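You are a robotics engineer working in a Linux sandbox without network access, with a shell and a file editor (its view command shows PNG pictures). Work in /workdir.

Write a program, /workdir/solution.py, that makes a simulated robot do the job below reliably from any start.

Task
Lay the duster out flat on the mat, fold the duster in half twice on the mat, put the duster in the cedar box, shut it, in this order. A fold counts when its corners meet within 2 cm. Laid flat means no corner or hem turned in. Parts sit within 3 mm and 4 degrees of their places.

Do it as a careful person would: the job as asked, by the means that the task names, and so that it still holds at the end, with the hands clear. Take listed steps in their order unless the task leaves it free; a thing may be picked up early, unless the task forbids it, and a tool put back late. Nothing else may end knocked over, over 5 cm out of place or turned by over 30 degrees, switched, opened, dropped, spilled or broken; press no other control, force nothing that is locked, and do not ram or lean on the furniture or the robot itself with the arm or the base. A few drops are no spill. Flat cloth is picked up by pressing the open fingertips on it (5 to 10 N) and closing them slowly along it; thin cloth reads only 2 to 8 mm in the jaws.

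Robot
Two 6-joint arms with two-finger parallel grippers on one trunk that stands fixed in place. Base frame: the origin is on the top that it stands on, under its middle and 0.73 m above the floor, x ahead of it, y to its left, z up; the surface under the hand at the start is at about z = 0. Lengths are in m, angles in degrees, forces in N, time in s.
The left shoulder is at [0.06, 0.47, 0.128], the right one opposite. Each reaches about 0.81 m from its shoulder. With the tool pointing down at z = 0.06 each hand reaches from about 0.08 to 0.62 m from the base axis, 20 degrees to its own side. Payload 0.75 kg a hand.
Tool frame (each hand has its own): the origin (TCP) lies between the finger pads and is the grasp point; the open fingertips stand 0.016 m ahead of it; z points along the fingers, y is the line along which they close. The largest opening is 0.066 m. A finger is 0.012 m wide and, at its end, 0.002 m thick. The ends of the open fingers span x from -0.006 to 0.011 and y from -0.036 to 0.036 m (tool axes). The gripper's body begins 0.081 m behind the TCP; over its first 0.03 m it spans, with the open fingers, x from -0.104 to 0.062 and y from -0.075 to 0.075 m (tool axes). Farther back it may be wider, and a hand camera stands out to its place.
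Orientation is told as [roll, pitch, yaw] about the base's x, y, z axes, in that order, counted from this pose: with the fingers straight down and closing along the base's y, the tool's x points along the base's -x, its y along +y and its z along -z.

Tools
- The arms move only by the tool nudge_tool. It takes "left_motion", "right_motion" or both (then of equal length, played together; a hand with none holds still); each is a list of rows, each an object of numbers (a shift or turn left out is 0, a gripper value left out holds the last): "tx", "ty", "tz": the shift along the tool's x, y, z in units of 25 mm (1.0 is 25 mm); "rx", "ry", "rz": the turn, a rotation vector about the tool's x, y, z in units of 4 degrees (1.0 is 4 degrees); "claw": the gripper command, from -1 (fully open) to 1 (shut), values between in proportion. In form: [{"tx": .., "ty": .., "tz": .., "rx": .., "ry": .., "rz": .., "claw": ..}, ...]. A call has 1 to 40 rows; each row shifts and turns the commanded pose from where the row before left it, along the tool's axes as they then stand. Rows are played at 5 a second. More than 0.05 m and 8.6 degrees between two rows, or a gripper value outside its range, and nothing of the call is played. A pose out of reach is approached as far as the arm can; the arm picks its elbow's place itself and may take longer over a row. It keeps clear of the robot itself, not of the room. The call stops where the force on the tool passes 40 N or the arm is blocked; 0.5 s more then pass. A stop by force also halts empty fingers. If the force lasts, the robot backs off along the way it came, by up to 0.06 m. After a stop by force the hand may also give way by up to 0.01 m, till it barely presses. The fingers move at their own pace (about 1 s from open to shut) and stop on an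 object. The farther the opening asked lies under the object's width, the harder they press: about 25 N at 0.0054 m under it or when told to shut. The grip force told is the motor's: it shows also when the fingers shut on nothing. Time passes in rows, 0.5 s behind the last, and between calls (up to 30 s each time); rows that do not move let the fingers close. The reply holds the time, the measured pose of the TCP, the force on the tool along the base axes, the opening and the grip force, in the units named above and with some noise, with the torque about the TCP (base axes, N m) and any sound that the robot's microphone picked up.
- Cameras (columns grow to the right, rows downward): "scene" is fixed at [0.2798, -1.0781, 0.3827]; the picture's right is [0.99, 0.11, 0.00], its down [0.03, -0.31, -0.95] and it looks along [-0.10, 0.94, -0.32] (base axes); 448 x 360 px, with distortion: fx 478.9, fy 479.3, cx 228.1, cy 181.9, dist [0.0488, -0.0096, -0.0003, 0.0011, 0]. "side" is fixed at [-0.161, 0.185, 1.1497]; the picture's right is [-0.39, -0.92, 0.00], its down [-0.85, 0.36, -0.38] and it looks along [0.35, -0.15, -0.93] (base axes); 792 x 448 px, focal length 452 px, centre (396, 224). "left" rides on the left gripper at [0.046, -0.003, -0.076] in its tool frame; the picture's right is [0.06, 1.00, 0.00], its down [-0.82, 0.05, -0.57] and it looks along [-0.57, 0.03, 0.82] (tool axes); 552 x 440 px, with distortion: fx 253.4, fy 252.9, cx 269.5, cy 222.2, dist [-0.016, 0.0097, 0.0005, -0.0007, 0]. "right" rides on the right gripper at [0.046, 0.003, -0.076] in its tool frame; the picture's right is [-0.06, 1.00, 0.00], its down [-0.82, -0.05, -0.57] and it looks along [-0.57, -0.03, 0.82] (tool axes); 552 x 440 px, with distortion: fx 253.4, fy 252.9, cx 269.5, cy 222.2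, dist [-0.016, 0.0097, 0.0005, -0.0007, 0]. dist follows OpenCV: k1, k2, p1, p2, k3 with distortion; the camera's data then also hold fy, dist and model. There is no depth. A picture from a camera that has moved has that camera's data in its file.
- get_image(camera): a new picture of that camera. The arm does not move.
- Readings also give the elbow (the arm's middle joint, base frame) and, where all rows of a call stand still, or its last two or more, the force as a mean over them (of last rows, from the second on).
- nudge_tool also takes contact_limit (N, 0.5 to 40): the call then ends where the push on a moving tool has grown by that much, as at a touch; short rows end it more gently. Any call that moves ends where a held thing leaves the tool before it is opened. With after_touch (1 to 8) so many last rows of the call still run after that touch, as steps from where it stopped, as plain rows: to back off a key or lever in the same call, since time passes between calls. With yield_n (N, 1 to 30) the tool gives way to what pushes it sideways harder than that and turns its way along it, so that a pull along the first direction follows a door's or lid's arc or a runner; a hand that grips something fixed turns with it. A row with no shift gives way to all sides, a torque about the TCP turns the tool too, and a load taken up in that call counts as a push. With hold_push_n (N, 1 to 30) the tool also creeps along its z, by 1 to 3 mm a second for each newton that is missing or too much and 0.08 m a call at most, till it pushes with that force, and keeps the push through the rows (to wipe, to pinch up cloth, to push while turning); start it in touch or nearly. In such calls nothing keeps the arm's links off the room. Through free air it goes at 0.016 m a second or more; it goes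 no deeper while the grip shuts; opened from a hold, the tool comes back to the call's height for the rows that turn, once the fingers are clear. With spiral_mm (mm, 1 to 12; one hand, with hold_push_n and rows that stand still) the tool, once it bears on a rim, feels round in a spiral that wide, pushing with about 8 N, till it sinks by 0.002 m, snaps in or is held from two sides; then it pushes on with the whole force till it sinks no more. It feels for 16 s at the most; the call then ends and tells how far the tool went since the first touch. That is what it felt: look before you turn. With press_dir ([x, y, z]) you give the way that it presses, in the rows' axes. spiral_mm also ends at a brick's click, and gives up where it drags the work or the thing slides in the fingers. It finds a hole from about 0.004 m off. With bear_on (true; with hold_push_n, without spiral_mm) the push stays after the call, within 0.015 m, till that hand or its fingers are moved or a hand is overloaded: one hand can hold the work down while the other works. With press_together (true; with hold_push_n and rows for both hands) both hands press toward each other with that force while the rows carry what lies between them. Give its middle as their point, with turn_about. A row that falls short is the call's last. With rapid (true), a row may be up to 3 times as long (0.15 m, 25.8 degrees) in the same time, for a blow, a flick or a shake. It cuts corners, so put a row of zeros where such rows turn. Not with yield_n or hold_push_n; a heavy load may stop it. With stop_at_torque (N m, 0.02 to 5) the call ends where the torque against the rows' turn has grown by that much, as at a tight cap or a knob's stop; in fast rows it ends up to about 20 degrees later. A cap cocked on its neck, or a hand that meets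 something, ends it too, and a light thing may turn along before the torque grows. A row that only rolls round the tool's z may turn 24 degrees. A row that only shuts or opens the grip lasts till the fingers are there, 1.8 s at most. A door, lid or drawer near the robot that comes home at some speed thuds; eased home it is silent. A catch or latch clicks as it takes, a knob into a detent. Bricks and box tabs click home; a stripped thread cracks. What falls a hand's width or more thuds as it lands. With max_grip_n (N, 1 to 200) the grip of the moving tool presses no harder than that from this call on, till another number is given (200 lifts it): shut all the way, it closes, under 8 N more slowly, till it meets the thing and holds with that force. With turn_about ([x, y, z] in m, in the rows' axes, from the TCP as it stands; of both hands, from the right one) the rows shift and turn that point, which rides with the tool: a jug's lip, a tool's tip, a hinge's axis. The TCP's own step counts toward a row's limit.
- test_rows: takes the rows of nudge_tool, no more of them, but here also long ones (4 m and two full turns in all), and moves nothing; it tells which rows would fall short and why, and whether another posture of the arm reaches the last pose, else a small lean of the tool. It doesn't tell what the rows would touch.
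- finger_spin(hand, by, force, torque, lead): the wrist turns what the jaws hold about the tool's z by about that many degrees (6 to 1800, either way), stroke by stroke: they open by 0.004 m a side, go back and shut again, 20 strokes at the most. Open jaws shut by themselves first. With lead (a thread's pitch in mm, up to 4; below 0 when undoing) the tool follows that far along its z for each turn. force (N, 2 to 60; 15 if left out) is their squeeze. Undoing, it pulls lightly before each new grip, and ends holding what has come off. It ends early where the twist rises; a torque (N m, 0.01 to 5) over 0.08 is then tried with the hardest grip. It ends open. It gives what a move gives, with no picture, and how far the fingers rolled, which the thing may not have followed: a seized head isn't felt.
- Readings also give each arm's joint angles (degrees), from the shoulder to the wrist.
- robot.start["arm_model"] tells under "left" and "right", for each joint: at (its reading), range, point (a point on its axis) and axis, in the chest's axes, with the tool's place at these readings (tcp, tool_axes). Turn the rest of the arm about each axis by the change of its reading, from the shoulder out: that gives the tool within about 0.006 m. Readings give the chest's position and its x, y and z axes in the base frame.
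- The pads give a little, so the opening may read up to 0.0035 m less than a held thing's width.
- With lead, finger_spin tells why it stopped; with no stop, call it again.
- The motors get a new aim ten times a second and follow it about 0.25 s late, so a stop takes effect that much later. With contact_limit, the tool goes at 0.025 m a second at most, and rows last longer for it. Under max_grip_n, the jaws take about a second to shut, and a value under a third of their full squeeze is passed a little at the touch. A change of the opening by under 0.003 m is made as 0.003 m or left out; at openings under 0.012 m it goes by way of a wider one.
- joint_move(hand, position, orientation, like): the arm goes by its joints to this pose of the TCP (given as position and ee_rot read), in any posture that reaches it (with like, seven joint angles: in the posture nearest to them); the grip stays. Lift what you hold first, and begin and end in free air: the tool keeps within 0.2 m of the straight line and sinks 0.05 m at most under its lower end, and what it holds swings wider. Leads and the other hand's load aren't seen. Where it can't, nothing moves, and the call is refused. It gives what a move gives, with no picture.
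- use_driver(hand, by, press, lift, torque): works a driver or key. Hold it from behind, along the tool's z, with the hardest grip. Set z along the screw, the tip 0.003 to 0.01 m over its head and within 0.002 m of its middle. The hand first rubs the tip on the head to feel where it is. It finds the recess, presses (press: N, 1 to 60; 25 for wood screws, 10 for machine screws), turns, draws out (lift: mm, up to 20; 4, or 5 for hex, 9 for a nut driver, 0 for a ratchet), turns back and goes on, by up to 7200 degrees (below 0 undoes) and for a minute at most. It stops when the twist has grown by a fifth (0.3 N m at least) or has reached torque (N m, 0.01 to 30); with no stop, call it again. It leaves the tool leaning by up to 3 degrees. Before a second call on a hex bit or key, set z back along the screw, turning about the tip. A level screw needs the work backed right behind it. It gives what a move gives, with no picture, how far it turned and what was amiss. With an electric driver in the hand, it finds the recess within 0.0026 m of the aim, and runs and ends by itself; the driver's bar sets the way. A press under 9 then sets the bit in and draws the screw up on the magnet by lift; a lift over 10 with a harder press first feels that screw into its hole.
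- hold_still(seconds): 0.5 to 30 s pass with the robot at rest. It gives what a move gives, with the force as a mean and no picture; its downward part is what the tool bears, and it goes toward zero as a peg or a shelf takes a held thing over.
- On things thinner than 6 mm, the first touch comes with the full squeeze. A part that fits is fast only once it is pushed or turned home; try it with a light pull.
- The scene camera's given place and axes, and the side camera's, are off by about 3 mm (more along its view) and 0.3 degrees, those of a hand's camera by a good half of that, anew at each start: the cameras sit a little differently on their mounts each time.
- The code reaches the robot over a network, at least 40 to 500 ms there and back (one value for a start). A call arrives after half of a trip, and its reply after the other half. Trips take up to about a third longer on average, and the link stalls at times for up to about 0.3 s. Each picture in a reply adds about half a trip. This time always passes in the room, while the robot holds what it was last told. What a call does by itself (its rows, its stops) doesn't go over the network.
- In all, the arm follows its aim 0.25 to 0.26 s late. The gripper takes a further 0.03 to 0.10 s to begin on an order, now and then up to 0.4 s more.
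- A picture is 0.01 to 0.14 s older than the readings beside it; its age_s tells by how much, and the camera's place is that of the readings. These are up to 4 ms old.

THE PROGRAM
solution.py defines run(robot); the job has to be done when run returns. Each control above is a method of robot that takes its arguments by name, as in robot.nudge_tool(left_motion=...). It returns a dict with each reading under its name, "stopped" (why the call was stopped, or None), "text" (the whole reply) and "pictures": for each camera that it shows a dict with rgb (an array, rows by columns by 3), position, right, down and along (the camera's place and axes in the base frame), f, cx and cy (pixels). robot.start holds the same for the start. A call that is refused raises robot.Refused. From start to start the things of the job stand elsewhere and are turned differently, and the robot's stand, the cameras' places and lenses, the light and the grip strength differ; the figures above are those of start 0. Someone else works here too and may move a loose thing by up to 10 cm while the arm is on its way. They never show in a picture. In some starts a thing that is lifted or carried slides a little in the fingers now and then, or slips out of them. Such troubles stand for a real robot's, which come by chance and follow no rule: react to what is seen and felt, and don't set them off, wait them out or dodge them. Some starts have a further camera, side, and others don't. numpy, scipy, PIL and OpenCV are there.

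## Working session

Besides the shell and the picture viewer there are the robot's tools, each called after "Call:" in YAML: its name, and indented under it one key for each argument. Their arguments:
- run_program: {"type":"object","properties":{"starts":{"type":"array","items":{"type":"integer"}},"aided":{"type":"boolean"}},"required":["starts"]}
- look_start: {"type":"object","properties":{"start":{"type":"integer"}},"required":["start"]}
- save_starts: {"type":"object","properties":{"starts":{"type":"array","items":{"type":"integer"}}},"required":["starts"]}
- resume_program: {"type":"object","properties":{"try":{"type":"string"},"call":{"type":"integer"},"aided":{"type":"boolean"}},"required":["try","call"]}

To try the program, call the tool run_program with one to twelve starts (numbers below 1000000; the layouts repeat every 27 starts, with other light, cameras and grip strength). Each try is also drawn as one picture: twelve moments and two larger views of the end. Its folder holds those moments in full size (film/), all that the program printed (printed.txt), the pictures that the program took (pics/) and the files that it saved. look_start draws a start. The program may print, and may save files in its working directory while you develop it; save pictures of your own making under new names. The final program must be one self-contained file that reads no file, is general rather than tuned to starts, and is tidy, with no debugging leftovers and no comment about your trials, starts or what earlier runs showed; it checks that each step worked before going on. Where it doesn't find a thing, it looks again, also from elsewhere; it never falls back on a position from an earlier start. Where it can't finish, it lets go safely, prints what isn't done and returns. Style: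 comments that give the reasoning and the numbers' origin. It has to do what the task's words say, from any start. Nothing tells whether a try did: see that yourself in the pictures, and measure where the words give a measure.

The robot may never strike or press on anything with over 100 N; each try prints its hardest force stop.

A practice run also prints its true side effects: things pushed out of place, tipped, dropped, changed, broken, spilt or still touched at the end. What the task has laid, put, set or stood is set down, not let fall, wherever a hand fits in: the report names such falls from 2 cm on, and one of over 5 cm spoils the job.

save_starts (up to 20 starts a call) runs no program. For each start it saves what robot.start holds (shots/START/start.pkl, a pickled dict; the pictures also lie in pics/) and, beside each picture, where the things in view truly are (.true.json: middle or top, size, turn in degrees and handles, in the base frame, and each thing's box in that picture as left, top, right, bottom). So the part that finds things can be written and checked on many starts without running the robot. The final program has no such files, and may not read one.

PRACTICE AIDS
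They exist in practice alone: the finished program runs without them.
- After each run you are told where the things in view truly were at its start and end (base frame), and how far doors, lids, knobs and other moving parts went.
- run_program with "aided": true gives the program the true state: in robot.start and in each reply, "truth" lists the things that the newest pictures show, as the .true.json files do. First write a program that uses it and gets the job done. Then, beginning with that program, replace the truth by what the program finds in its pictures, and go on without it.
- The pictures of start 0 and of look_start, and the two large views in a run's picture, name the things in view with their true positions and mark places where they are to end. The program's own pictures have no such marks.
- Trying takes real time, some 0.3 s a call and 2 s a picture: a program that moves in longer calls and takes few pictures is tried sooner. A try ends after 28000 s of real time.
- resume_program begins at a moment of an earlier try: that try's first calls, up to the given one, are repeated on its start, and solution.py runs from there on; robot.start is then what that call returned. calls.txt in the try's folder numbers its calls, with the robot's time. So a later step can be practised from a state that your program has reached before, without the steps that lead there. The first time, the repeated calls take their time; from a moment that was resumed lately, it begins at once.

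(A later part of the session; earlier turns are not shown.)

```bash
cd /workdir && cat src/60_hands.py src/50_cloth.py; cat tmp/sm.py; cat offrig.py
```

```text
# ---------------------------------------------------------------- handling cloth

PINCH_PUSH = 7.0    # newtons; within the 5 to 10 that flat cloth calls for


class Grip:
    """Where and how a hand pinches; 'slide' is the way it moves to keep one finger on its spot."""

    def __init__(self, spot, R, slide=(0.0, 0.0), floor=0.0):
        self.spot, self.R, self.slide, self.floor = vec(spot), R, vec(slide), floor

    def pose(self, height):
        return tip_pose(vec(self.spot, self.floor + height), self.R)

    def anchored(self):
        """The same grip, rolled by more than the wrist's error, so that the finger that stays is the lower."""
        return Grip(self.spot, rotation(vec(across(self.slide), 0) * np.radians(3)) @ self.R, self.slide, self.floor)

    def shut(self, bite):
        """The same grip once the fingers have closed."""
        return Grip(self.spot + self.slide * (bite - 0.008) / 2, self.R, self.slide, self.floor)

    def touch_height(self):
        """A leaning finger lands on a corner 8 mm from its middle; the cloth is 1 mm thick."""
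        return self.floor + 0.001 + 0.008 * np.sqrt(1 - self.R[2, 2] ** 2)


def grips_at(arm, spot, closing, slide=(0.0, 0.0), floor=0.0, leans=None):
    """The ways to pinch here along this direction, with the easiest first."""
    facing = bearing(spot - arm.shoulder[:2])
    yaws = sorted((bearing(closing) + 90, bearing(closing) - 90), key=lambda yaw: abs(wrap(yaw - facing)))
    for yaw in yaws:
        for lean in leans or (0, 10, -10, 20, -20, 30, -30, 38):
            grip = Grip(spot, attitude(yaw, lean), slide, floor)
            if all(arm.reaches(grip.pose(z)) for z in (0.0, 0.03)):
                yield grip
                break


def hold(arms, rows):
    return {arm: [(None, None)] * rows for arm in arms}


def approach(rig, poses):
    """The stages that bring hands down to {arm: pose} from 7 cm above."""
    above = {arm: arm.toward(tip_of(pose) + 0.07 * UP, pose[:3, :3]) for arm, pose in poses.items()}
    return rig.route(above) + [poses]


def hover(grips):
    return {arm: grip.pose(0.03) for arm, grip in grips.items()}


def come_to(rig, poses, opening):
    stopped = rig.follow(approach(rig, poses), speed=0.24, opening=opening)
    if stopped:
        raise Trouble(f"a hand was stopped on its way: {stopped}")
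    rig.settle(poses, within=0.002, tries=1)


def touch_down(rig, grips, push):
    """Sets the hovering fingertips on their spots with this force.

    The joints' friction shows in the force, so it is counted from what it reads on the way down.
    """
    def sink(shifts, shares):
        rig.play({arm: [(shifted(arm.aim, shift * share), None) for share in shares] + [(None, None)] * 3
                  for arm, shift in shifts.items()})

    sink({arm: UP * (grip.floor + 0.014 - arm.tip[2]) for arm, grip in grips.items()}, (0.4, 0.8, 1.0))
    # A stretched arm may have bounced back at the end, and then reads less than its 3 N or more.
    idle = {arm: max(arm.force[2], 3.0) for arm in grips}
    sink({arm: vec(0.8 * (grip.spot - arm.tip[:2]), grip.touch_height() - 0.001 - arm.tip[2])
          for arm, grip in grips.items()}, (0.6, 1.0))
    for _ in range(9):
        # The arm gives about 1 mm for 3 N; close to its shoulder it is twice as stiff.
        missing = {arm: push - arm.force[2] + idle[arm] for arm in grips}
        longest = {arm: 0.004 if arm.tip[2] > grip.touch_height() + 0.007 else 0.0016 for arm, grip in grips.items()}
        shifts = {arm: -UP * np.clip(lack / 2500, -0.001, longest[arm]) for arm, lack in missing.items()
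                  if not -5 < lack < 1.5}
        if not shifts:
            break
        sink(shifts, (1.0,))


def pinch(rig, grips, bite):
    """Presses the open fingertips on the cloth and closes them slowly; True if all hands hold."""
    come_to(rig, hover(grips), bite)
    touch_down(rig, grips, PINCH_PUSH)
    aims = {arm: arm.aim for arm in grips}
    # The pleat giving way between the fingers can end a call early, so it may take several.
    for _ in range(5):
        now = min(bite, max(arm.width for arm in grips))
        openings = vec(np.linspace(now, 0, 2 + int(now / 0.005))[1:], 0, 0)
        closed = (bite - np.maximum(openings - 0.003, 0.003)) / 2
        if not rig.play({arm: [(shifted(aims[arm], vec(grip.slide, 0) * way), opening)
                               for way, opening in zip(closed, openings)] for arm, grip in grips.items()}):
            break
    return holding(grips)


def beak(direction, tilt, side):
    """Fingers that point this way, tilted from the vertical, with one of them under the other."""
    return rotation(-vec(across(direction), 0) * np.radians(tilt)) @ attitude(bearing(direction) + side)


def skimming(place, R, opening, height):
    """A beak's pose with its lower fingertip at this height over a place."""
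    return tip_pose(vec(place, height) + R[:, 1] * np.sign(R[2, 1]) * opening / 2, R)


def shut_beak(rig, arm):
    """The upper finger comes down on the lower one, which rises just enough to keep off the mat."""
    pose, wide = arm.aim, arm.width
    downward = -pose[:3, 1] * np.sign(pose[2, 1])
    # The cloth giving way between the fingers can end a call early, so it may take several.
    for _ in range(3):
        openings = vec(np.linspace(min(arm.width, wide), 0, 8)[1:], 0, 0)
        if not rig.play({arm: [(shifted(pose, (downward / 2 + 0.1 * UP) * (wide - now)), now) for now in openings]}):
            break
    return holding([arm])


def scoop(rig, arm, start, end):
    """Brings a hovering beak down to one pose, runs its lower finger to the other and shuts it."""
    rig.move({arm: shifted(arm.aim, start[:3, 3] - arm.pose[:3, 3])}, speed=0.04)
    # The aim stays ahead of the hand by what friction holds it back.  It sinks no further, though:
    # a fingertip that bears on the mat digs in and jumps.
    if rig.move({arm: shifted(end, arm.aim[:3, 3] - start[:3, 3])}, speed=0.035):
        return False
    miss = (end[:3, 3] - arm.pose[:3, 3])[:2]
    if 0.004 < norm(miss) < 0.02:
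        rig.move({arm: shifted(arm.aim, vec(0.8 * miss, 0))}, speed=0.035)
    return shut_beak(rig, arm)


def draw_out(rig, arms):
    """Opens the jaws a little and draws the fingers out of the cloth along their own length."""
    rig.play({arm: [(None, max(arm.width, 0.02))] * 4 for arm in arms})
    rig.move({arm: shifted(arm.aim, -0.05 * arm.aim[:3, 2]) for arm in arms}, speed=0.06)


def holding(arms):
    """Empty jaws read 0, a pleat of one layer about 2 mm and a whole bunch up to 13 mm."""
    return all(0.0008 < arm.width < 0.016 for arm in arms)


def at_height(arm, height):
    return arm.toward(vec(tip_of(arm.aim)[:2], height), arm.aim[:3, :3])


def rise(rig, arms, height=0.11):
    low = [arm for arm in arms if arm.tip[2] < height - 0.01]
    if low:
        rig.move({arm: at_height(arm, height) for arm in low}, speed=0.15)


def let_go(rig, arms, lowest=lambda place: 0.015, opening=0.04):
    """Sets down what the hands may hold, opens them and lifts them clear.

    Fingers that still press are eased off first: opening, they would dig in.
    """
    over = {arm: arm.tip[2] - lowest(arm.tip[:2]) for arm in arms}
    off = [arm for arm in arms if arm.tip[2] < 0.007 or (holding([arm]) and over[arm] > 0.015)]
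    if off:
        rig.move({arm: at_height(arm, lowest(arm.tip[:2])) for arm in off})
    shut = [arm for arm in arms if arm.width < opening - 0.005]
    if shut:
        rig.jaws(shut, opening, rows=4)
    rise(rig, arms)


def smooth_and_let_go(rig, grips, bite):
    """Opens the fingers while they press lightly, which irons the pleat out again."""
    rig.move({arm: shifted(arm.aim, UP * (Grip((0, 0), arm.pose[:3, :3]).touch_height() + 0.001 - arm.tip[2]))
              for arm in grips}, speed=0.04)
    openings = vec(0, 0, np.linspace(0.006, bite, int(bite / 0.007)), bite)
    rig.play({arm: [(shifted(arm.aim, vec(-grip.slide, abs(arm.aim[2, 1])) * opening / 2), opening)
                    for opening in openings]
              for arm, grip in grips.items()}, hold_push_n=3.5)
    rise(rig, grips)


def carried(grips, middle, height, turn=0.0, ahead=None):
    """The hands' poses with their pinches moved as one to this middle, and turned about it.

    The hands keep their lean, unless 'ahead' tells how far the fingers are to point forward.  Side
    by side, they then need 0.18 m between their pinches, and splay by what is missing of that.
    """
    before, poses = np.mean([grip.spot for grip in grips.values()], axis=0), {}
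    for arm, grip in grips.items():
        out, R = spin("z", turn)[:2, :2] @ (grip.spot - before), spin("z", turn) @ grip.R
        if ahead is not None:
            yaw, splay = bearing(out * (out @ R[:2, 1])) - 90, max(0.0, 0.09 - norm(out)) / 0.07
            R = rotation(vec(across(unit(out)), 0) * splay) @ attitude(yaw, ahead * heading(yaw)[0])
        poses[arm] = arm.toward(vec(middle + out, height), R)
    return poses


class Lay:
    """A plan: pinch, lift until the cloth hangs free, then lower it along a line so that it trails."""

    def __init__(self, grips, bite, hang, start, end, turn, ahead=None, drop=0.0):
        self.grips, self.bite, self.start, self.end = grips, bite, start, end
        grips = {arm: grip.shut(bite) for arm, grip in grips.items()}
        self.shut = {arm: grip.pose(0.005) for arm, grip in grips.items()}
        self.order = [self.grips]
        if len(grips) == 2 and hands_gap(*self.shut.values()) < HANDS_APART:
            # Where the hands would meet, the right one pinches first and leans out of the way.
            left, right = grips
            away = rotation(vec(across(unit(grips[right].spot - grips[left].spot)), 0) * np.radians(30))
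            grips[right] = Grip(grips[right].spot, away @ grips[right].R, grips[right].slide)
            self.shut[right] = grips[right].pose(0.012)
            self.order = [{arm: self.grips[arm]} for arm in (right, left)]
        self.turned = {arm: Grip(grip.spot, grip.R, spin("z", turn)[:2, :2] @ grip.slide)
                       for arm, grip in grips.items()}
        here = np.mean([grip.spot for grip in grips.values()], axis=0)
        top = hang + 0.025
        clear = min(top, 0.16)
        self.up = [carried(grips, here, 0.06), carried(grips, here, clear)]
        self.up += [carried(grips, here + (start - here) * share, clear + (top - clear) * min(1, 2 * share),
                            turn * share, None if ahead is None or share < 0.5 else 0)
                    for share in (0.2, 0.4, 0.6, 0.8, 1.0)]
        # The way is longer than the drop.  What is to spare drags the hem just after it has
        # touched, so that it points backward before the rest comes down on it.
        top -= drop
        spare = max(0.0, norm(end - start) - top)
        heights = vec(top, top - 0.03, np.linspace(top - 0.06, 0.035, 4), 0.012)
        ways = top - heights + spare * vec(0, 0.2 + 0.2 * (drop > 0), 0.7, 0.8, 0.9, 1.0, 1.0)
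        self.down = [carried(grips, start + (end - start) * share, height, turn, ahead and ahead * share ** 2)
                     for share, height in zip(ways / ways[-1], heights)]

    def stages(self, rig):
        stages = []
        for grips in self.order:
            stages += approach(rig, hover(grips)) + [{arm: grip.pose(-0.003) for arm, grip in grips.items()},
                                                     {arm: self.shut[arm] for arm in grips}]
        return stages + self.up + self.down

    def take(self, rig):
        *first, last = self.order
        for grips in first:
            if not pinch(rig, grips, self.bite) or rig.move({arm: self.shut[arm] for arm in grips}):
                return False
        return pinch(rig, last, self.bite) and holding(self.grips)

    def carry(self, rig, speed=0.12):
        """True if the cloth stayed in all hands until it lay."""
        if rig.follow(self.up, speed=min(speed, 0.16)) or not holding(self.grips):
            return False
        if speed < 0.24:
            rig.play(hold(self.grips, 3))       # the swing dies down
            return not rig.follow(self.down, speed=speed) and holding(self.grips)
        # A stretched arm hangs up to 2 cm low, and a hem that still lay on the mat would be rolled under.
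        rig.play({arm: [(shifted(arm.aim, UP * (pose[2, 3] - arm.pose[2, 3]) * share), None) for share in (0.5, 1, 1)]
                  for arm, pose in self.up[-1].items()})
        return not (rig.follow(self.down[1:-1], speed=speed, rapid=True) or rig.follow(self.down[-1:], speed=0.1))


class Wipe:
    """A plan: drag shut fingertips over the cloth; strokes are {arm: (grip, shift)}."""

    def __init__(self, strokes):
        self.grips = {arm: grip for arm, (grip, _) in strokes.items()}
        self.shifts = {arm: vec(shift, 0) for arm, (_, shift) in strokes.items()}

    def stages(self, rig):
        return approach(rig, hover(self.grips)) + [
            {arm: shifted(grip.pose(0.005), share * self.shifts[arm]) for arm, grip in self.grips.items()}
            for share in (0, 1)]

    def carry(self, rig):
        come_to(rig, hover(self.grips), 0.0)
        touch_down(rig, self.grips, 3.5)
        shares = vec(0, np.linspace(0, 1, int(max(map(norm, self.shifts.values())) / 0.006) + 2))
        rig.play({arm: [(shifted(arm.aim, shift * share), None) for share in shares]
                  for arm, shift in self.shifts.items()}, hold_push_n=3.5)
        rise(rig, self.grips)


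class Iron:
    """A plan: shut fingertips land inside a curled corner and open until the outer one stands on its tip.

    That turns the corner out, but a curl has set into the cloth and would rise again.  So the
    fingers then close a little: the hump between them bends the cloth the other way.
    """

    BACK = 0.018    # how far they close; a tighter hump would set as well

    def __init__(self, arm, grip, opening):
        self.arm, self.grip, self.opening = arm, grip, opening
        self.grips, self.outward = {arm: grip.anchored()}, vec(-grip.slide, 0)

    def stages(self, rig):
        opened = shifted(self.grip.pose(0.005), self.outward * self.opening / 2)
        return approach(rig, hover(self.grips)) + [{self.arm: opened}]

    def carry(self, rig):
        arm = self.arm
        come_to(rig, hover(self.grips), 0.0)
        touch_down(rig, self.grips, 3.5)
        rig.play({arm: [(shifted(arm.aim, self.outward * opening / 2), opening)
                        for opening in vec(0, np.linspace(0.006, self.opening, 7), self.opening)]}, hold_push_n=4)
        # Rolled back and 2 mm lower, the outer finger bears as hard as the inner one.
        level = self.grip.R @ self.grips[arm].R.T @ arm.aim[:3, :3]
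        rig.move({arm: pose_of(arm.aim[:3, 3] - 0.002 * UP, level)}, speed=0.03)
        rig.play({arm: [(shifted(arm.aim, -self.outward * way / 2), self.opening - way)
                        for way in self.BACK * vec(np.linspace(0, 1, 5), 1, 1)]})
< truncated lines 309-344 >
...ger's inner face is a triangle that widens toward the palm; 4 mm are added all round.
    return (back > -0.004) & (x < 0.013 + 0.32 * back) & ((x > -0.005 - 0.2 * back) | (back > 0.06))


def sight_quality(points, view, camera, tool):
    """How steeply a hand's camera looks down on these points; 0 where it does not see them."""
    pixels = view.project(points, camera)
    inside = np.all((pixels > 3) & (pixels < np.array(view.rgb.shape[1::-1]) - 4), axis=-1)
    steep = (camera[2, 3] - points[..., 2]) / np.linalg.norm(points - camera[:3, 3], axis=-1)
    return np.where(inside & (steep > 0.6) & ~behind_fingers(points, camera, tool), steep, 0)


def hues(view):
    """Two images: how orange each pixel is, and whether it is too vivid to be cedar.

    With the mat taken as grey, the log of red over blue is 1.4 on the duster, and still 1.1 where
    its red is overexposed.  Green over blue tells it from the wood, but for the box's dim walls.
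    """
    red, green, blue = np.moveaxis((view.rgb + 3) / view.arm.grey, 2, 0)
    bright = (red - blue > 0.8) | (view.rgb[..., 0] > 245)
    return np.log(red / blue), (np.log(green / blue) > 0.58) & bright


def corner_shift(view, planned, outward):
    """How far from its planned place this picture shows a corner that lies on the mat; None if it does not."""
    chart = Chart(planned, 0.14, 0.001)
    cloth = chart.draw(view, (hues(view)[0] > ORANGE) & (view.rgb[..., 0] > 0.4 * view.arm.grey[0]), 0.002) > 0.5
    shifts = chart.places[grow(shrink(cloth, 1), 1)] - planned
    shift = shifts[np.argmax(shifts @ outward)] if len(shifts) else None
    return shift if shift is not None and norm(shift) < 0.06 else None


class Outline:
    """The duster as seen from above, put together from several pictures."""

    CELL = 0.002

    def __init__(self, middle, height, wooden):
        self.chart, self.height = Chart(middle, 1.0, self.CELL), height
        self.points = np.dstack([self.chart.places, np.full(self.chart.places.shape[:2], height)])
        self.wooden = wooden(self.chart.places)
        self.quality = np.zeros(self.wooden.shape)
        self.orange = np.zeros(self.wooden.shape, bool)
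        self.mask, self.views = None, []

    def add(self, view):
        """Takes over the cells that this picture shows more steeply than those before it."""
        quality = sight_quality(self.points, view, view.pose, view.tool)
        orange, vivid = (self.chart.draw(view, image, self.height) for image in hues(view))
        orange = np.where(self.wooden, vivid > 0.5, orange > ORANGE)
        self.orange = np.where(quality > self.quality, orange, self.orange)
        self.quality = np.maximum(quality, self.quality)
        self.views.append(view)
        cloth = grow(shrink(self.orange, 1), 1)
        # Parts that a finger cuts apart in the picture still belong together.
        labels, count = ndimage.label(cloth | (grow(cloth, 20) & (self.quality == 0)))
        sizes = np.bincount(labels[cloth], minlength=count + 1)
        big_enough = sizes.max() * self.CELL ** 2 > 0.03 * SIDE ** 2
        self.mask = ndimage.binary_fill_holes(cloth & (labels == sizes.argmax())) if big_enough else None

    def unseen(self):
        """Points that may be cloth and have not been in a picture."""
        blank = (self.quality == 0) & ~self.mask
        return self.points[blank & grow(blank & grow(self.mask, 2), 20)]

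    def close(self):
        """Traces the rim in steps of 2 mm, anticlockwise."""
        contours = cv2.findContours(self.mask.astype(np.uint8), cv2.RETR_EXTERNAL, cv2.CHAIN_APPROX_NONE)[0]
        rim = self.chart.places[tuple(max(contours, key=len)[:, 0, ::-1].T)]
        rim = ndimage.gaussian_filter1d(rim, 0.8, axis=0, mode="wrap")
        if cv2.contourArea(rim.astype(np.float32), oriented=True) < 0:
            rim = rim[::-1]
        rim = np.vstack([rim, rim[:1]])
        way = np.r_[0, np.cumsum(np.linalg.norm(np.diff(rim, axis=0), axis=1))]
        steps = np.arange(0, way[-1], self.CELL)
        self.rim = np.stack([np.interp(steps, way, rim[:, axis]) for axis in (0, 1)], 1)
        gaps = np.linalg.norm(self.rim[:, None] - self.rim, axis=2)
        self.length, self.tips = gaps.max(), np.unravel_index(gaps.argmax(), gaps.shape)
        self.middle = self.chart.places[self.mask].mean(0)
        self.openness = self.mask.sum() * self.CELL ** 2 / SIDE ** 2
        self.depth = ndimage.distance_transform_edt(self.mask) * self.CELL
        return self

    def inside(self, places):
        """How far these places lie inside the rim."""
        return self.chart.at(self.depth, np.asarray(places, float))

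    def angles(self, length):
        """The inner angle at each point of the rim, between chords of this length."""
        ahead, behind = (np.roll(self.rim, by * round(length / self.CELL), 0) - self.rim for by in (-1, 1))
        return np.degrees(np.angle((behind @ [1, 1j]) / (ahead @ [1, 1j]))) % 360

    def corners(self):
        """The indices of the rim's outward corners."""
        angles = (self.angles(0.012) + self.angles(0.026)) / 2
        sharpest = angles == ndimage.minimum_filter1d(angles, 17, mode="wrap")
        return np.flatnonzero(sharpest & (angles < 150))

    def stretch_of_rim(self, first, last):
        return self.rim[(first + np.arange((last - first) % len(self.rim) + 1)) % len(self.rim)]

    def hems(self):
        """Straight runs of the rim that may be whole hems, as (doubt, first index, last index)."""
        corners, found = self.corners(), []
        # A clean corner is square both close up and farther in; a pleated one is a narrow tail.
        skew = (np.abs(self.angles(0.026) - 90) + np.abs(self.angles(0.06) - 90)) / 2
        for first in corners:
            for last in corners:
                run = self.stretch_of_rim(first, last)
                length = norm(run[-1] - run[0])
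                if not 0.6 * SIDE < length < 1.08 * SIDE or len(run) * self.CELL > 1.15 * length:
                    continue
                bow = np.abs((run - run[0]) @ across(unit(run[-1] - run[0]))).max()
                # A run that goes round a further corner may pass from one layer's hem to another's.
                passed = np.count_nonzero((corners - first - 1) % len(self.rim) < len(run) - 2)
                doubt = abs(length - SIDE) / 0.025 + bow / 0.015 + skew[[first, last]].sum() / 45 + 2.5 * passed
                found.append((float(doubt), first, last))
        return sorted(found)


class Quad:
    """Four straight sides fitted to an outline; its corners run anticlockwise from the near right."""

    def __init__(self, outline):
        self.outline, rim = outline, outline.rim
        corners = cv2.boxPoints(cv2.minAreaRect((rim * 1000).astype(np.float32))).astype(float) / 1000
        corners = np.array(sorted(corners, key=lambda corner: bearing(corner - corners.mean(0))))
        for reach in (0.02, 0.012, 0.006, 0.004):
            normals, offsets = [], []
            for start, end in zip(corners, np.roll(corners, -1, 0)):
                inward = across(unit(end - start))
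                share, off = (rim - start) @ (end - start) / norm(end - start) ** 2, (rim - start) @ inward
                near = (np.abs(share - 0.5) < 0.42) & (np.abs(off) < reach)
                slope, offset = np.polyfit(share[near], off[near], 1) if near.sum() > 15 else (0, 0)
                normals.append(across(unit(end - start + slope * inward)))
                offsets.append(normals[-1] @ (start + offset * inward))
            corners = np.array([np.linalg.lstsq([normals[i - 1], normals[i]], [offsets[i - 1], offsets[i]],
                                                rcond=None)[0] for i in range(4)])
        self.corners, self.middle = corners, corners.mean(0)
        self.sides = np.linalg.norm(np.roll(corners, -1, 0) - corners, axis=1)
        self.diagonals = np.linalg.norm(corners[2:] - corners[:2], axis=1)
        # How far the cloth falls short of each corner, and how far its rim strays from the sides.
        self.blunt = np.linalg.norm(rim[:, None] - corners, axis=2).min(0)
        self.stray = np.abs((rim @ np.array(normals).T - offsets).min(1)).max()

    def at(self, ahead, left):
        """The point at these shares (0 to 1) of the way from the near side and from the right one."""
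        return vec((1 - ahead) * (1 - left), ahead * (1 - left), ahead * left, (1 - ahead) * left) @ self.corners

    def stands_up(self, index):
        """Whether this corner is 1 cm or more off the mat: its tip then shifts with each picture's slant."""
        corner, height = self.corners[index], self.outline.height
        outward = unit(corner - self.middle)
        chart, tips, slants = Chart(corner - 0.01 * outward, 0.07, 0.001), [], []
        points = np.pad(chart.places[10:-10:10, 10:-10:10], ((0, 0), (0, 0), (0, 1)))
        for view in self.outline.views:
            places = chart.places[grow(shrink(chart.draw(view, hues(view)[0], height) > ORANGE, 1), 1)]
            if len(places) and sight_quality(points, view, view.pose, view.tool).min() > 0:
                tips.append(places[places @ outward > (places @ outward).max() - 0.0015].mean(0))
                slants.append((tips[-1] - view.pose[:2, 3]) / view.pose[2, 3])
        if len(tips) < 2:
            return False
        tips, slants = (np.array(rows) - np.mean(rows, axis=0) for rows in (tips, slants))
        # This comes out 2 mm short, and no corner of a cloth that lies at its full size is 3 cm up.
        return 0.008 < height + np.sum(tips * slants) / np.sum(slants ** 2) < 0.03

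    def stagger(self):
        """How far the top layer's corner lies inside the near right one, where the outline cannot show it.

        A hem shades the layer under it, and so shows as a step of 4 % or more in the green.
        """
        corner, height = self.corners[0], self.outline.height
        view = max(self.outline.views, key=lambda view: sight_quality(vec(corner, height), view, view.pose, view.tool))
        sides = [unit(self.corners[index] - corner) for index in (1, 3)]
        insets, ways, found = np.arange(-0.002, 0.03, 0.0005), np.arange(0.03, 0.075, 0.002), []
        lines = insets[:, None, None] + np.outer(np.linspace(-0.2, 0.2, 21), ways - 0.015)
        for along, inward in (sides, sides[::-1]):
            points = vec(corner, height) + ways[:, None] * vec(along, 0) + lines[..., None] * vec(inward, 0)
            green = np.nan_to_num(sample(np.log(view.rgb[..., 1] + 3), view.project(points)))
            steps = np.quantile(green[5:] - green[:-5], 0.25, axis=2).max(1)
            hems = (steps == ndimage.maximum_filter1d(steps, 9)) & (steps > 0.04)
            found.append(max(((insets[5:] + insets[:-5]) / 2)[hems], default=0.0))
        return norm(found)

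    def is_open(self):
        """Whether the cloth lies at its full size, whatever its corners do."""
        return self.sides.min() > SIDE - 0.016 and self.blunt.max() < 0.05

    def is_rippled(self):
        """Whether all corners are out, so that only ripples can keep the cloth from its shape."""
        return self.sides.min() > SIDE - 0.025 and self.blunt.max() < 0.0095 and self.stray < 0.011

    def is_flat(self):
        """A corner or hem that is turned in costs 13 mm or more: the cloth bends no tighter."""
        return (self.sides.min() > SIDE - 0.01 and self.diagonals.min() > np.sqrt(2) * SIDE - 0.016
                and self.blunt.max() < 0.009 and self.stray < 0.009)

    def is_folded(self, shape, arched=False):
        """Whether all layers lie on one oblong; corners 2 cm apart would add 1 cm or more to it.

        A half that lies askew also makes the outline taper and blunts it.  An arch in the cloth
        shortens its sides and bends them.  A packet's corners also lie about 12 mm apart in height,
        which leaves 16 mm on the level.
        """
        excess = self.sides - np.tile(shape, 2)
        short, long, taper, blunt, stray = ((0.035, 0.0125, 0.035, 0.013, 0.0098) if arched else
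                                            (0.011, 0.0105, 0.013, 0.0095, 0.008) if shape == PACKET else
                                            (0.014, 0.012, 0.026, 0.012, 0.01))
        return (-short < excess.min() and excess.max() < long and abs(excess[0] - excess[2]) < taper
                and self.blunt.max() < blunt and self.stray < stray and (shape != PACKET or self.stagger() < 0.016))
import sys; sys.path.insert(0,'/workdir')
from offrig import *
job=fakejob(77); rig=job.rig; job.box=(vec(0.2896,0.2031),0.0)
job.scout.rest=lambda:None; job.find_box=lambda:None
for hist in ([],['corner'],['fetch'],['corner','corner'],['corner','ends'],['corner','ends','hem'],['lost'],['missed','missed']):
  for a,b in((0.2,0.14),(0.33,0.12)):
    q=Quad(synth(job,rect(job.place+vec(0.03,0),b,a,10))); m=job.next_move(q,hist); print(hist,mm(q.outline.length),m[0],desc(m[1]))
for i in range(3):
  q=Quad(synth(job,rect(vec(0.29,0.2),0.135,0.135,3))); m=job.next_move(q,[]); print(m[0],desc(m[1]))
print(within_box(job.box,np.array([[0.29,0.2],[0.2,0.2]])))
from off import *
np.set_printoptions(legacy='1.25')
mm=lambda x: np.round(np.asarray(x,float)*1000).astype(int).tolist()
class Fake:
    class Refused(Exception): pass
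    def __init__(s,n): s.start=pickle.load(open('/workdir/shots/19/start.pkl','rb')); s.start['arm_model']=pickle.load(open('/workdir/tmp/cal%d.pkl'%n,'rb'))[2]
    def get_image(s,camera): return s.start
    def test_rows(s,**k): return dict(text='')
def fakejob(n=19):
    job=Job(Fake(n)); errors,mat,model,grey=pickle.load(open('/workdir/tmp/cal%d.pkl'%n,'rb')); job.scout.calibration.mat=mat
    for a in job.rig.arms:
        a.errors=errors[a.name]; a.command_angles=a.angles=a.solve(resting_pose(a)); a.command=a.read_pose=a.chain(a.angles)[0]
    return job
def synth(job,poly):
    poly=np.array(poly,float); o=Outline(poly.mean(0),0.003,job.scout.wooden); m=np.zeros(o.orange.shape,np.uint8)
    cv2.fillPoly(m,[np.round((poly-o.chart.origin)/o.CELL)[:,::-1].astype(np.int32)],1); o.mask=m>0; o.looks=[]; return o.close()
def rect(c,a,b,t=0): return [c+spin('z',t)[:2,:2]@vec(x*a/2,y*b/2) for x,y in((-1,-1),(1,-1),(1,1),(-1,1))]
def desc(p):
    if p is None: return 'NONE'
    return str([(a.name[0],mm(g.spot),round(wrap(bearing(g.R[:,1])-90)),round(np.degrees(np.arccos(min(1,-g.R[2,2]))))) for a,g in p.grips.items()])+' '+str(mm(getattr(p,'start',0)))+str(mm(getattr(p,'end',0)))
def why(job,makers,most=8):
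    rig=job.rig
    for make in itertools.islice(makers,most):
        try: p=make(); st=p.stages(rig)
        except Trouble as t: print('  trouble',t); continue
        bad=[(i,a.name[0],mm(tip_of(T))) for i,s in enumerate(st) for a,T in s.items() if not a.reaches(T,1.0)]
        pair={a:a.aim for a in rig.arms}; g=[]
        for s in st: pair={**pair,**s}; g.append(hands_gap(*pair.values()))
        print(' ',desc(p),'clear',clears(st,job.scout.wooden),'unreach',bad,'gaps',mm(g))
```

```bash
cd /workdir && cat src/20_arm.py src/30_view.py; cat tmp/hull.py; free -m; nproc
```

```text
# ---------------------------------------------------------------- the arms

# Spread of an arm's errors: six joint offsets (rad), then the shift of its foot, the shift of
# its camera on the mount (m) and the camera's turn (rad).  The sizes are those of the data sheet:
# some millimetres and 2 to 6 degrees at the tool, mostly from the light wrist joints.
ERROR_SPREAD = vec(np.radians([0.5, 0.5, 0.5, 2.5, 2.5, 3.5]), [0.006] * 3, [0.002] * 3,
                   np.radians([0.2] * 3))

# A hand as three boxes in its tool's axes: the fingers' rail, the bracket with the camera, the wrist.
# The robot's own check of its rows leaves the bracket out, so two hands are kept apart here.
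HAND_PARTS = np.array([[(-0.05, -0.076, -0.105), (0.03, 0.076, -0.075)],
                       [(-0.124, -0.025, -0.145), (0.062, 0.025, -0.085)],
                       [(-0.05, -0.04, -0.2), (0.05, 0.04, -0.1)]])
HAND = np.vstack([list(itertools.product(*np.linspace(low, high, 5).T)) for low, high in HAND_PARTS])
HANDS_APART = 0.012


def placed(points, T):
    return points @ T[:3, :3].T + T[:3, 3]


def hand_gap(pose, points):
    """How far these points stay from a hand in this pose."""
    points = placed(points, inverse(pose))[:, None]
    outside = np.maximum(np.maximum(HAND_PARTS[:, 0] - points, points - HAND_PARTS[:, 1]), 0)
    return np.linalg.norm(outside, axis=2).min()


def hands_gap(A, B):
    return min(hand_gap(A, placed(HAND, B)), hand_gap(B, placed(HAND, A)))


class Arm:
    """One arm: its readings, its kinematics and its calibration.

    Poses are true ones, in the frame that the mat's grid fixes, unless they are called 'read'.
    """

    def __init__(self, name, start):
        model = start["arm_model"][name]
        chest = pose_of(start["chest position"], np.array(start["chest axes"]).T)
        self.name = name
        self.joints = [i for i, axis in enumerate(model["axis"]) if any(axis)]
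        self.axes = [unit(chest[:3, :3] @ model["axis"][i]) for i in self.joints]
        self.points = [(chest @ vec(model["point"][i], 1))[:3] for i in self.joints]
        self.rest_angles = np.radians(model["at"])[self.joints]
        self.limits = np.radians(model["range"])[self.joints]
        left, _, right = np.linalg.svd(np.array(model["tool_axes"]).T)
        self.rest_pose = chest @ pose_of(model["tcp"], left @ right)
        self.shoulder = self.points[1]
        self.errors = np.zeros(len(ERROR_SPREAD))
        self.update(start)
        self.forget_command()
        self.view = self.grey = None        # its camera's last picture, and the mat's colour in it

    def update(self, reply):
        roll, pitch, yaw = reply[self.name + "_ee_rot"]
        R = spin("z", yaw) @ spin("y", pitch) @ spin("x", roll) @ FINGERS_DOWN
        self.read_pose = pose_of(reply[self.name + "_position"], R)
        self.angles = np.radians(reply[self.name + "_joint angles"])[self.joints]
        self.width, self.squeeze = reply[self.name + "_width"], reply[self.name + "_finger_force"]
        self.force = vec(reply.get(self.name + "_mean force", reply[self.name + "_ft_force"]))

    def forget_command(self):
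        """After a stop or a regulated push the robot goes on from where the tool is."""
        self.command, self.command_angles = self.read_pose, self.angles

    def chain(self, angles):
        """The tool's pose at these joint angles, and the Jacobian there."""
        T, axes, points = np.eye(4), [], []
        for axis, point, change in zip(self.axes, self.points, angles - self.rest_angles):
            axes.append(T[:3, :3] @ axis)
            points.append(T[:3, :3] @ point + T[:3, 3])
            R = rotation(axis * change)
            T = T @ pose_of(point - R @ point, R)
        T = T @ self.rest_pose
        return T, np.hstack([np.cross(axes, T[:3, 3] - points), axes]).T

    def pose_at(self, angles, errors=None):
        errors = self.errors if errors is None else errors
        return shifted(self.chain(angles + errors[:6])[0], errors[6:9])

    def correction(self, angles, errors=None):
        """What turns a read pose at these joint readings into the true one."""
        return self.pose_at(angles, errors) @ inverse(self.chain(angles)[0])

    def camera_pose(self, angles, told, errors=None):
        errors = self.errors if errors is None else errors
        return self.correction(angles, errors) @ told @ pose_of(errors[9:12], rotation(errors[12:]))

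    @property
    def pose(self):
        return self.correction(self.angles) @ self.read_pose

    @property
    def aim(self):
        return self.correction(self.command_angles) @ self.command

    @property
    def tip(self):
        return tip_of(self.pose)

    def solve(self, pose, near=None, margin=2.0):
        """Joint readings that truly give this pose, or None if it is out of reach."""
        goal = shifted(pose, -self.errors[6:9])
        if near is None:
            near = self.posture_toward(pose)
        angles = near + self.errors[:6]
        for _ in range(40):
            T, J = self.chain(angles)
            miss = vec(goal[:3, 3] - T[:3, 3], rotvec_of(goal[:3, :3] @ T[:3, :3].T))
            if norm(miss) < 2e-5:
                angles = angles - self.errors[:6]
                room = np.minimum(angles - self.limits[:, 0], self.limits[:, 1] - angles)
                # A nearly straight elbow can neither feel nor hold a height.
                bent = angles[2] > np.radians(15 + margin)
                return angles if bent and room.min() > np.radians(margin) else None
            step = np.linalg.solve(J.T @ J + 1e-6 * np.eye(6), J.T @ miss)
            angles = angles + step * min(1.0, 0.4 / np.abs(step).max())
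        return None

    def posture_toward(self, pose):
        """An elbow-up posture that faces this pose, as a first guess for solve."""
        facing = bearing(pose[:3, 3] - self.shoulder)
        roll = wrap(bearing(pose[:3, 1]) - 90 - facing)
        sense = np.sign(self.axes[0][2])
        return np.radians([sense * facing, 15, 90, 0, 75, -sense * roll])

    def reaches(self, pose, margin=6.0):
        return self.solve(pose, margin=margin) is not None

    def toward(self, point, R):
        """The fingertips at this point, leaning outward from R as far as the reach calls for."""
        axis = -vec(across(unit((point - self.shoulder)[:2])), 0)
        for lean in range(0, 58, 3):
            pose = tip_pose(point, rotation(axis * np.radians(lean)) @ R)
            if self.reaches(pose):
                return pose
        raise Trouble(f"the {self.name} arm does not reach {np.round(point, 3)}")

    def rows(self, track):
        """Rows for a list of (pose, opening), and the command that they leave."""
        rows, command, angles = [], self.command, self.command_angles
        for pose, opening in track:
            solved = None if pose is None else self.solve(pose, angles, margin=-10.0)
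            angles = angles if solved is None else solved
            goal = command if pose is None else inverse(self.correction(angles)) @ pose
            step = inverse(command) @ goal
            amounts = vec(step[:3, 3] / 0.025, np.degrees(rotvec_of(step[:3, :3])) / 4)
            rows.append(dict(zip(("tx", "ty", "tz", "rx", "ry", "rz"), amounts.round(5).tolist())))
            if opening is not None:
                rows[-1]["claw"] = float(np.clip(1 - 2 * opening / FULL_OPENING, -1, 1))
            command = goal
        return rows, command, angles


class Rig:
    """Both arms and the cameras."""

    ROWS_PER_SECOND = 5
    MOST_ROWS = 40

    def __init__(self, robot):
        self.robot, self.time = robot, 0.0
        self.left, self.right = Arm("left", robot.start), Arm("right", robot.start)
        self.arms = (self.left, self.right)
        for arm in self.arms:
            self.look(arm)

    def other(self, arm):
        return self.left if arm is self.right else self.right

    def play(self, tracks, **options):
        """Plays {arm: [(pose or None, opening or None), ...]}; tells why it stopped, or None."""
        count = max(len(track) for track in tracks.values())
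        tracks = {arm: track + [(None, None)] * (count - len(track)) for arm, track in tracks.items()}
        for first in range(0, count, self.MOST_ROWS):
            plans = {arm: arm.rows(track[first:first + self.MOST_ROWS]) for arm, track in tracks.items()}
            motions = {arm.name + "_motion": plan[0] for arm, plan in plans.items()}
            try:
                reply = self.robot.nudge_tool(**motions, **options)
            except self.robot.Refused as refusal:
                raise Trouble(f"a move was refused: {refusal}")
            self.time = reply["t"]
            for arm in self.arms:
                arm.update(reply)
            # Near the mast the robot may hold a hand back by a few millimetres, which cloth forgives.
            short = [float(way) + 0.001 * float(turn)
                     for way, turn in re.findall(r"short by ([\d.]+) m and ([\d.]+) degrees", reply["text"])]
            stopped = reply["stopped"] or ("out of reach" if max(short, default=0) > 0.011 else None)
            for arm, (_, command, angles) in plans.items():
                arm.command, arm.command_angles = command, angles
                if stopped or short or "hold_push_n" in options:
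                    arm.forget_command()
            if stopped:
                return stopped
        return None

    def move(self, ways, speed=0.18, opening=None, **options):
        """Moves {arm: pose or list of poses} in step along straight lines, easing in and out."""
        ways = {arm: [arm.aim] + (way if isinstance(way, list) else [way]) for arm, way in ways.items()}
        # 38 degrees a second stays under the 8.6 degrees that a plain row may turn.
        times, turn_rate = [0.0], np.radians(76 if options.get("rapid") else 38)
        for leg in range(len(next(iter(ways.values()))) - 1):
            steps = [inverse(way[leg]) @ way[leg + 1] for way in ways.values()]
            needs = [max(norm(step[:3, 3]) / speed, norm(rotvec_of(step[:3, :3])) / turn_rate) for step in steps]
            times.append(times[-1] + max(1e-4, *needs))
        count = int(np.ceil(times[-1] * self.ROWS_PER_SECOND + 1.5))
        pace = np.minimum(1, np.minimum(np.arange(count) + 1, count - np.arange(count)) / 2)
        moments = np.cumsum(pace) / pace.sum() * times[-1]
        places = np.interp(moments, times, np.arange(len(times)))
        legs = np.minimum(places.astype(int), len(times) - 2)
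        tracks = {arm: [(between(way[leg], way[leg + 1], place - leg), opening)
                        for leg, place in zip(legs, places)] for arm, way in ways.items()}
        return self.play(tracks, **options)

    @staticmethod
    def ways(stages):
        """Each arm's poses in a list of {arm: pose}; an arm that a stage leaves out waits."""
        ways = {arm: [arm.aim] for stage in stages for arm in stage}
        for stage in stages:
            for arm, way in ways.items():
                way.append(stage.get(arm, way[-1]))
        return {arm: way[1:] for arm, way in ways.items()}

    def follow(self, stages, **options):
        return self.move(self.ways(stages), **options)

    def route(self, goals):
        """Stages to {arm: pose} along straight lines in the joints, which never wind a wrist up."""
        ends = {arm: arm.solve(pose) for arm, pose in goals.items()}
        if any(end is None for end in ends.values()):
            raise Trouble("a pose is out of reach")
        return [{arm: arm.pose_at(arm.command_angles + (end - arm.command_angles) * share)
                 for arm, end in ends.items()} for share in (0.25, 0.5, 0.75)] + [goals]

    def travel(self, goals, opening=FULL_OPENING):
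        """Takes empty hands through free air."""
        stopped = self.follow(self.route(goals), speed=0.24, opening=opening)
        if stopped:
            raise Trouble(f"a hand was stopped on its way: {stopped}")

    def allows(self, stages):
        """Whether the arms get through a list of {arm: pose} without meeting the robot itself."""
        if not all(arm.reaches(pose, margin=1.0) for stage in stages for arm, pose in stage.items()):
            return False
        pair = {arm: arm.aim for arm in self.arms}
        for stage in stages:
            before, pair = pair, {**pair, **stage}
            for share in (0.5, 1.0):
                if hands_gap(*(between(before[arm], pair[arm], share) for arm in self.arms)) < HANDS_APART:
                    return False
        motions = {arm.name + "_motion": arm.rows([(pose, None) for pose in way])[0]
                   for arm, way in self.ways(stages).items()}
        try:
            return "short" not in self.robot.test_rows(**motions)["text"]
        except self.robot.Refused:
            return False

    def settle(self, goals, within=0.0015, tries=3):
        """Friction leaves the soft joints short of their aim: aims past it by what is missing."""
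        for _ in range(tries):
            misses = {arm: (goal[:3, 3] - arm.pose[:3, 3], goal[:3, :3] @ arm.pose[:3, :3].T)
                      for arm, goal in goals.items()}
            if max(norm(shift) for shift, _ in misses.values()) > 0.025:
                raise Trouble("a hand is held back from its place")
            tracks = {arm: [(pose_of(arm.aim[:3, 3] + shift, turn @ arm.aim[:3, :3]), None), (None, None)]
                      for arm, (shift, turn) in misses.items()
                      if max(norm(shift), 0.2 * norm(rotvec_of(turn))) > within}
            if not tracks:
                return
            self.play(tracks)

    def sink_toward(self, arm, goal, heights):
        """Comes down over a pose in steps, and puts right on each what the last one missed.

        A joint that turns back loses some millimetres to friction, so the hand never stops sinking.
        """
        for height in heights:
            miss = goal[:3, 3] + UP * height - arm.pose[:3, 3]
            turn = goal[:3, :3] @ arm.pose[:3, :3].T
            aim = pose_of(arm.aim[:3, 3] + vec(miss[:2], min(miss[2], -0.001)), turn @ arm.aim[:3, :3])
            if self.play({arm: [(between(arm.aim, aim, 0.6), None), (aim, None)] + [(None, None)] * 3}):
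                return

    def jaws(self, arms, opening, rows=2, **options):
        return self.play({arm: [(None, opening)] * rows for arm in arms}, **options)

    def look(self, arm):
        picture = self.robot.get_image(camera=arm.name)["pictures"][arm.name]
        arm.view = View(picture, arm)
        return arm.view
# ---------------------------------------------------------------- pictures

def sample(image, pixels):
    """The image's values at an array of (column, row) places; NaN outside of it."""
    flat = pixels.reshape(-1, 2).astype(np.float32)
    count = len(flat)
    flat = np.vstack([flat, np.zeros((-count % 1000, 2), np.float32)]).reshape(-1, 1000, 2)
    values = cv2.remap(image, flat, None, cv2.INTER_LINEAR, borderValue=(np.nan,) * 3)
    return values.reshape(-1, *image.shape[2:])[:count].reshape(pixels.shape[:-1] + image.shape[2:])


def disc(radius):
    return cv2.getStructuringElement(cv2.MORPH_ELLIPSE, (2 * radius + 1,) * 2)


def grow(mask, radius):
    return cv2.dilate(mask.astype(np.uint8), disc(radius)) > 0


def shrink(mask, radius):
    return ~grow(~mask, radius)


def blur(image, sigma):
    return cv2.GaussianBlur(image.astype(np.float32), (0, 0), sigma)


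class View:
    """A picture with its camera's true pose."""

    def __init__(self, picture, arm=None):
        self.rgb = blur(picture["rgb"], 0.7)
        self.focal = vec(picture["f"], picture.get("fy", picture["f"]))
        self.middle = vec(picture["cx"], picture["cy"])
        self.distortion = vec(picture.get("dist", np.zeros(5)))
        left, _, right = np.linalg.svd(np.array([picture[k] for k in ("right", "down", "along")]).T)
        self.told = self.pose = pose_of(picture["position"], left @ right)
        self.arm = arm
        if arm is not None:
            self.angles, self.tool = arm.angles, arm.pose
            self.pose = arm.camera_pose(self.angles, self.told)

    def project(self, points, pose=None):
        pose = self.pose if pose is None else pose
        q = (points - pose[:3, 3]) @ pose[:3, :3]
        x, y = (q[..., i] / np.maximum(q[..., 2], 1e-3) for i in (0, 1))
        r2 = np.minimum(x * x + y * y, 3.0)     # the lens model holds within the picture only
        k1, k2, p1, p2, k3 = self.distortion
        k = 1 + r2 * (k1 + r2 * (k2 + r2 * k3))
        bent = np.stack([x * k + 2 * p1 * x * y + p2 * (r2 + 2 * x * x),
                         y * k + 2 * p2 * x * y + p1 * (r2 + 2 * y * y)], -1)
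        pixels = np.clip(bent * self.focal + self.middle, -1e4, 1e4)
        return np.where(q[..., 2:] > 1e-3, pixels, -1e4)

    def rays(self, pixels):
        """Directions in the camera's own axes."""
        K = np.array([[self.focal[0], 0, self.middle[0]], [0, self.focal[1], self.middle[1]], [0, 0, 1]])
        flat = cv2.undistortPoints(np.asarray(pixels, float).reshape(-1, 1, 2), K, self.distortion)
        return np.c_[flat.reshape(-1, 2), np.ones(len(flat))]


def hit_level(pose, rays, height=0.0):
    """Where a camera's rays meet the level at this height."""
    rays = rays @ pose[:3, :3].T
    return pose[:3, 3] + rays * ((height - pose[2, 3]) / np.minimum(rays[:, 2:], -1e-3))


class Chart:
    """A square map of the bench seen from above: rows run along x and columns along y."""

    def __init__(self, middle, size, cell):
        self.cell = cell
        self.origin = np.asarray(middle[:2], float) - size / 2
        steps = np.arange(round(size / cell) + 1) * cell
        self.places = self.origin + np.stack(np.meshgrid(steps, steps, indexing="ij"), -1)

    def draw(self, view, image, height=0.0, pose=None):
        points = np.dstack([self.places, np.full(self.places.shape[:2], height)])
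        return sample(image.astype(np.float32), view.project(points, pose))

    def at(self, layer, places):
        return sample(layer.astype(np.float32), ((places - self.origin) / self.cell)[..., ::-1])
from ev import *
R=pickle.load(open('/workdir/tmp/tr.pkl','rb'))
def hullrim(rim):
    h=cv2.convexHull(rim.astype(np.float32))[:,0].astype(float); h=np.vstack([h,h[:1]])
    way=np.r_[0,np.cumsum(np.linalg.norm(np.diff(h,axis=0),axis=1))]; st=np.arange(0,way[-1],0.002)
    return np.stack([np.interp(st,way,h[:,a]) for a in(0,1)],1)
rows=[]
for k,ev in R.items():
    for e in ev:
        o=e['o']
        if o['truth'] is None or e['kind'] not in('box','F2') or not (o['height']>0.0045): continue
        t=o['truth']; g=gap(t); gl=gap(t[:,:2])
        if g>0.06: continue
        q=quad(o); inbox=o['height']>0.01
        s='%s g%d/%d sides%s blunt%s stray%d'%(k,g*1000,gl*1000,mm(q.sides),mm(q.blunt),q.stray*1000)
        Quad.stagger=lambda q:0
        s+=' ok%d'%q.is_folded(PACKET,inbox)
        if inbox:
            h=quad(dict(o,rim=hullrim(o['rim']))); s+=' | hull %s %s %d ok%d'%(mm(h.sides),mm(h.blunt),h.stray*1000,h.is_folded(PACKET,True))
        rows.append((inbox,gl,e['kind'],s))
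for r in sorted(rows):
    if r[0] or r[2]=='F2': print('B' if r[0] else 'M',r[3])
               total        used        free      shared  buff/cache   available
Mem:            3984         391        3315          13         522        3593
Swap:              0           0           0
2
```

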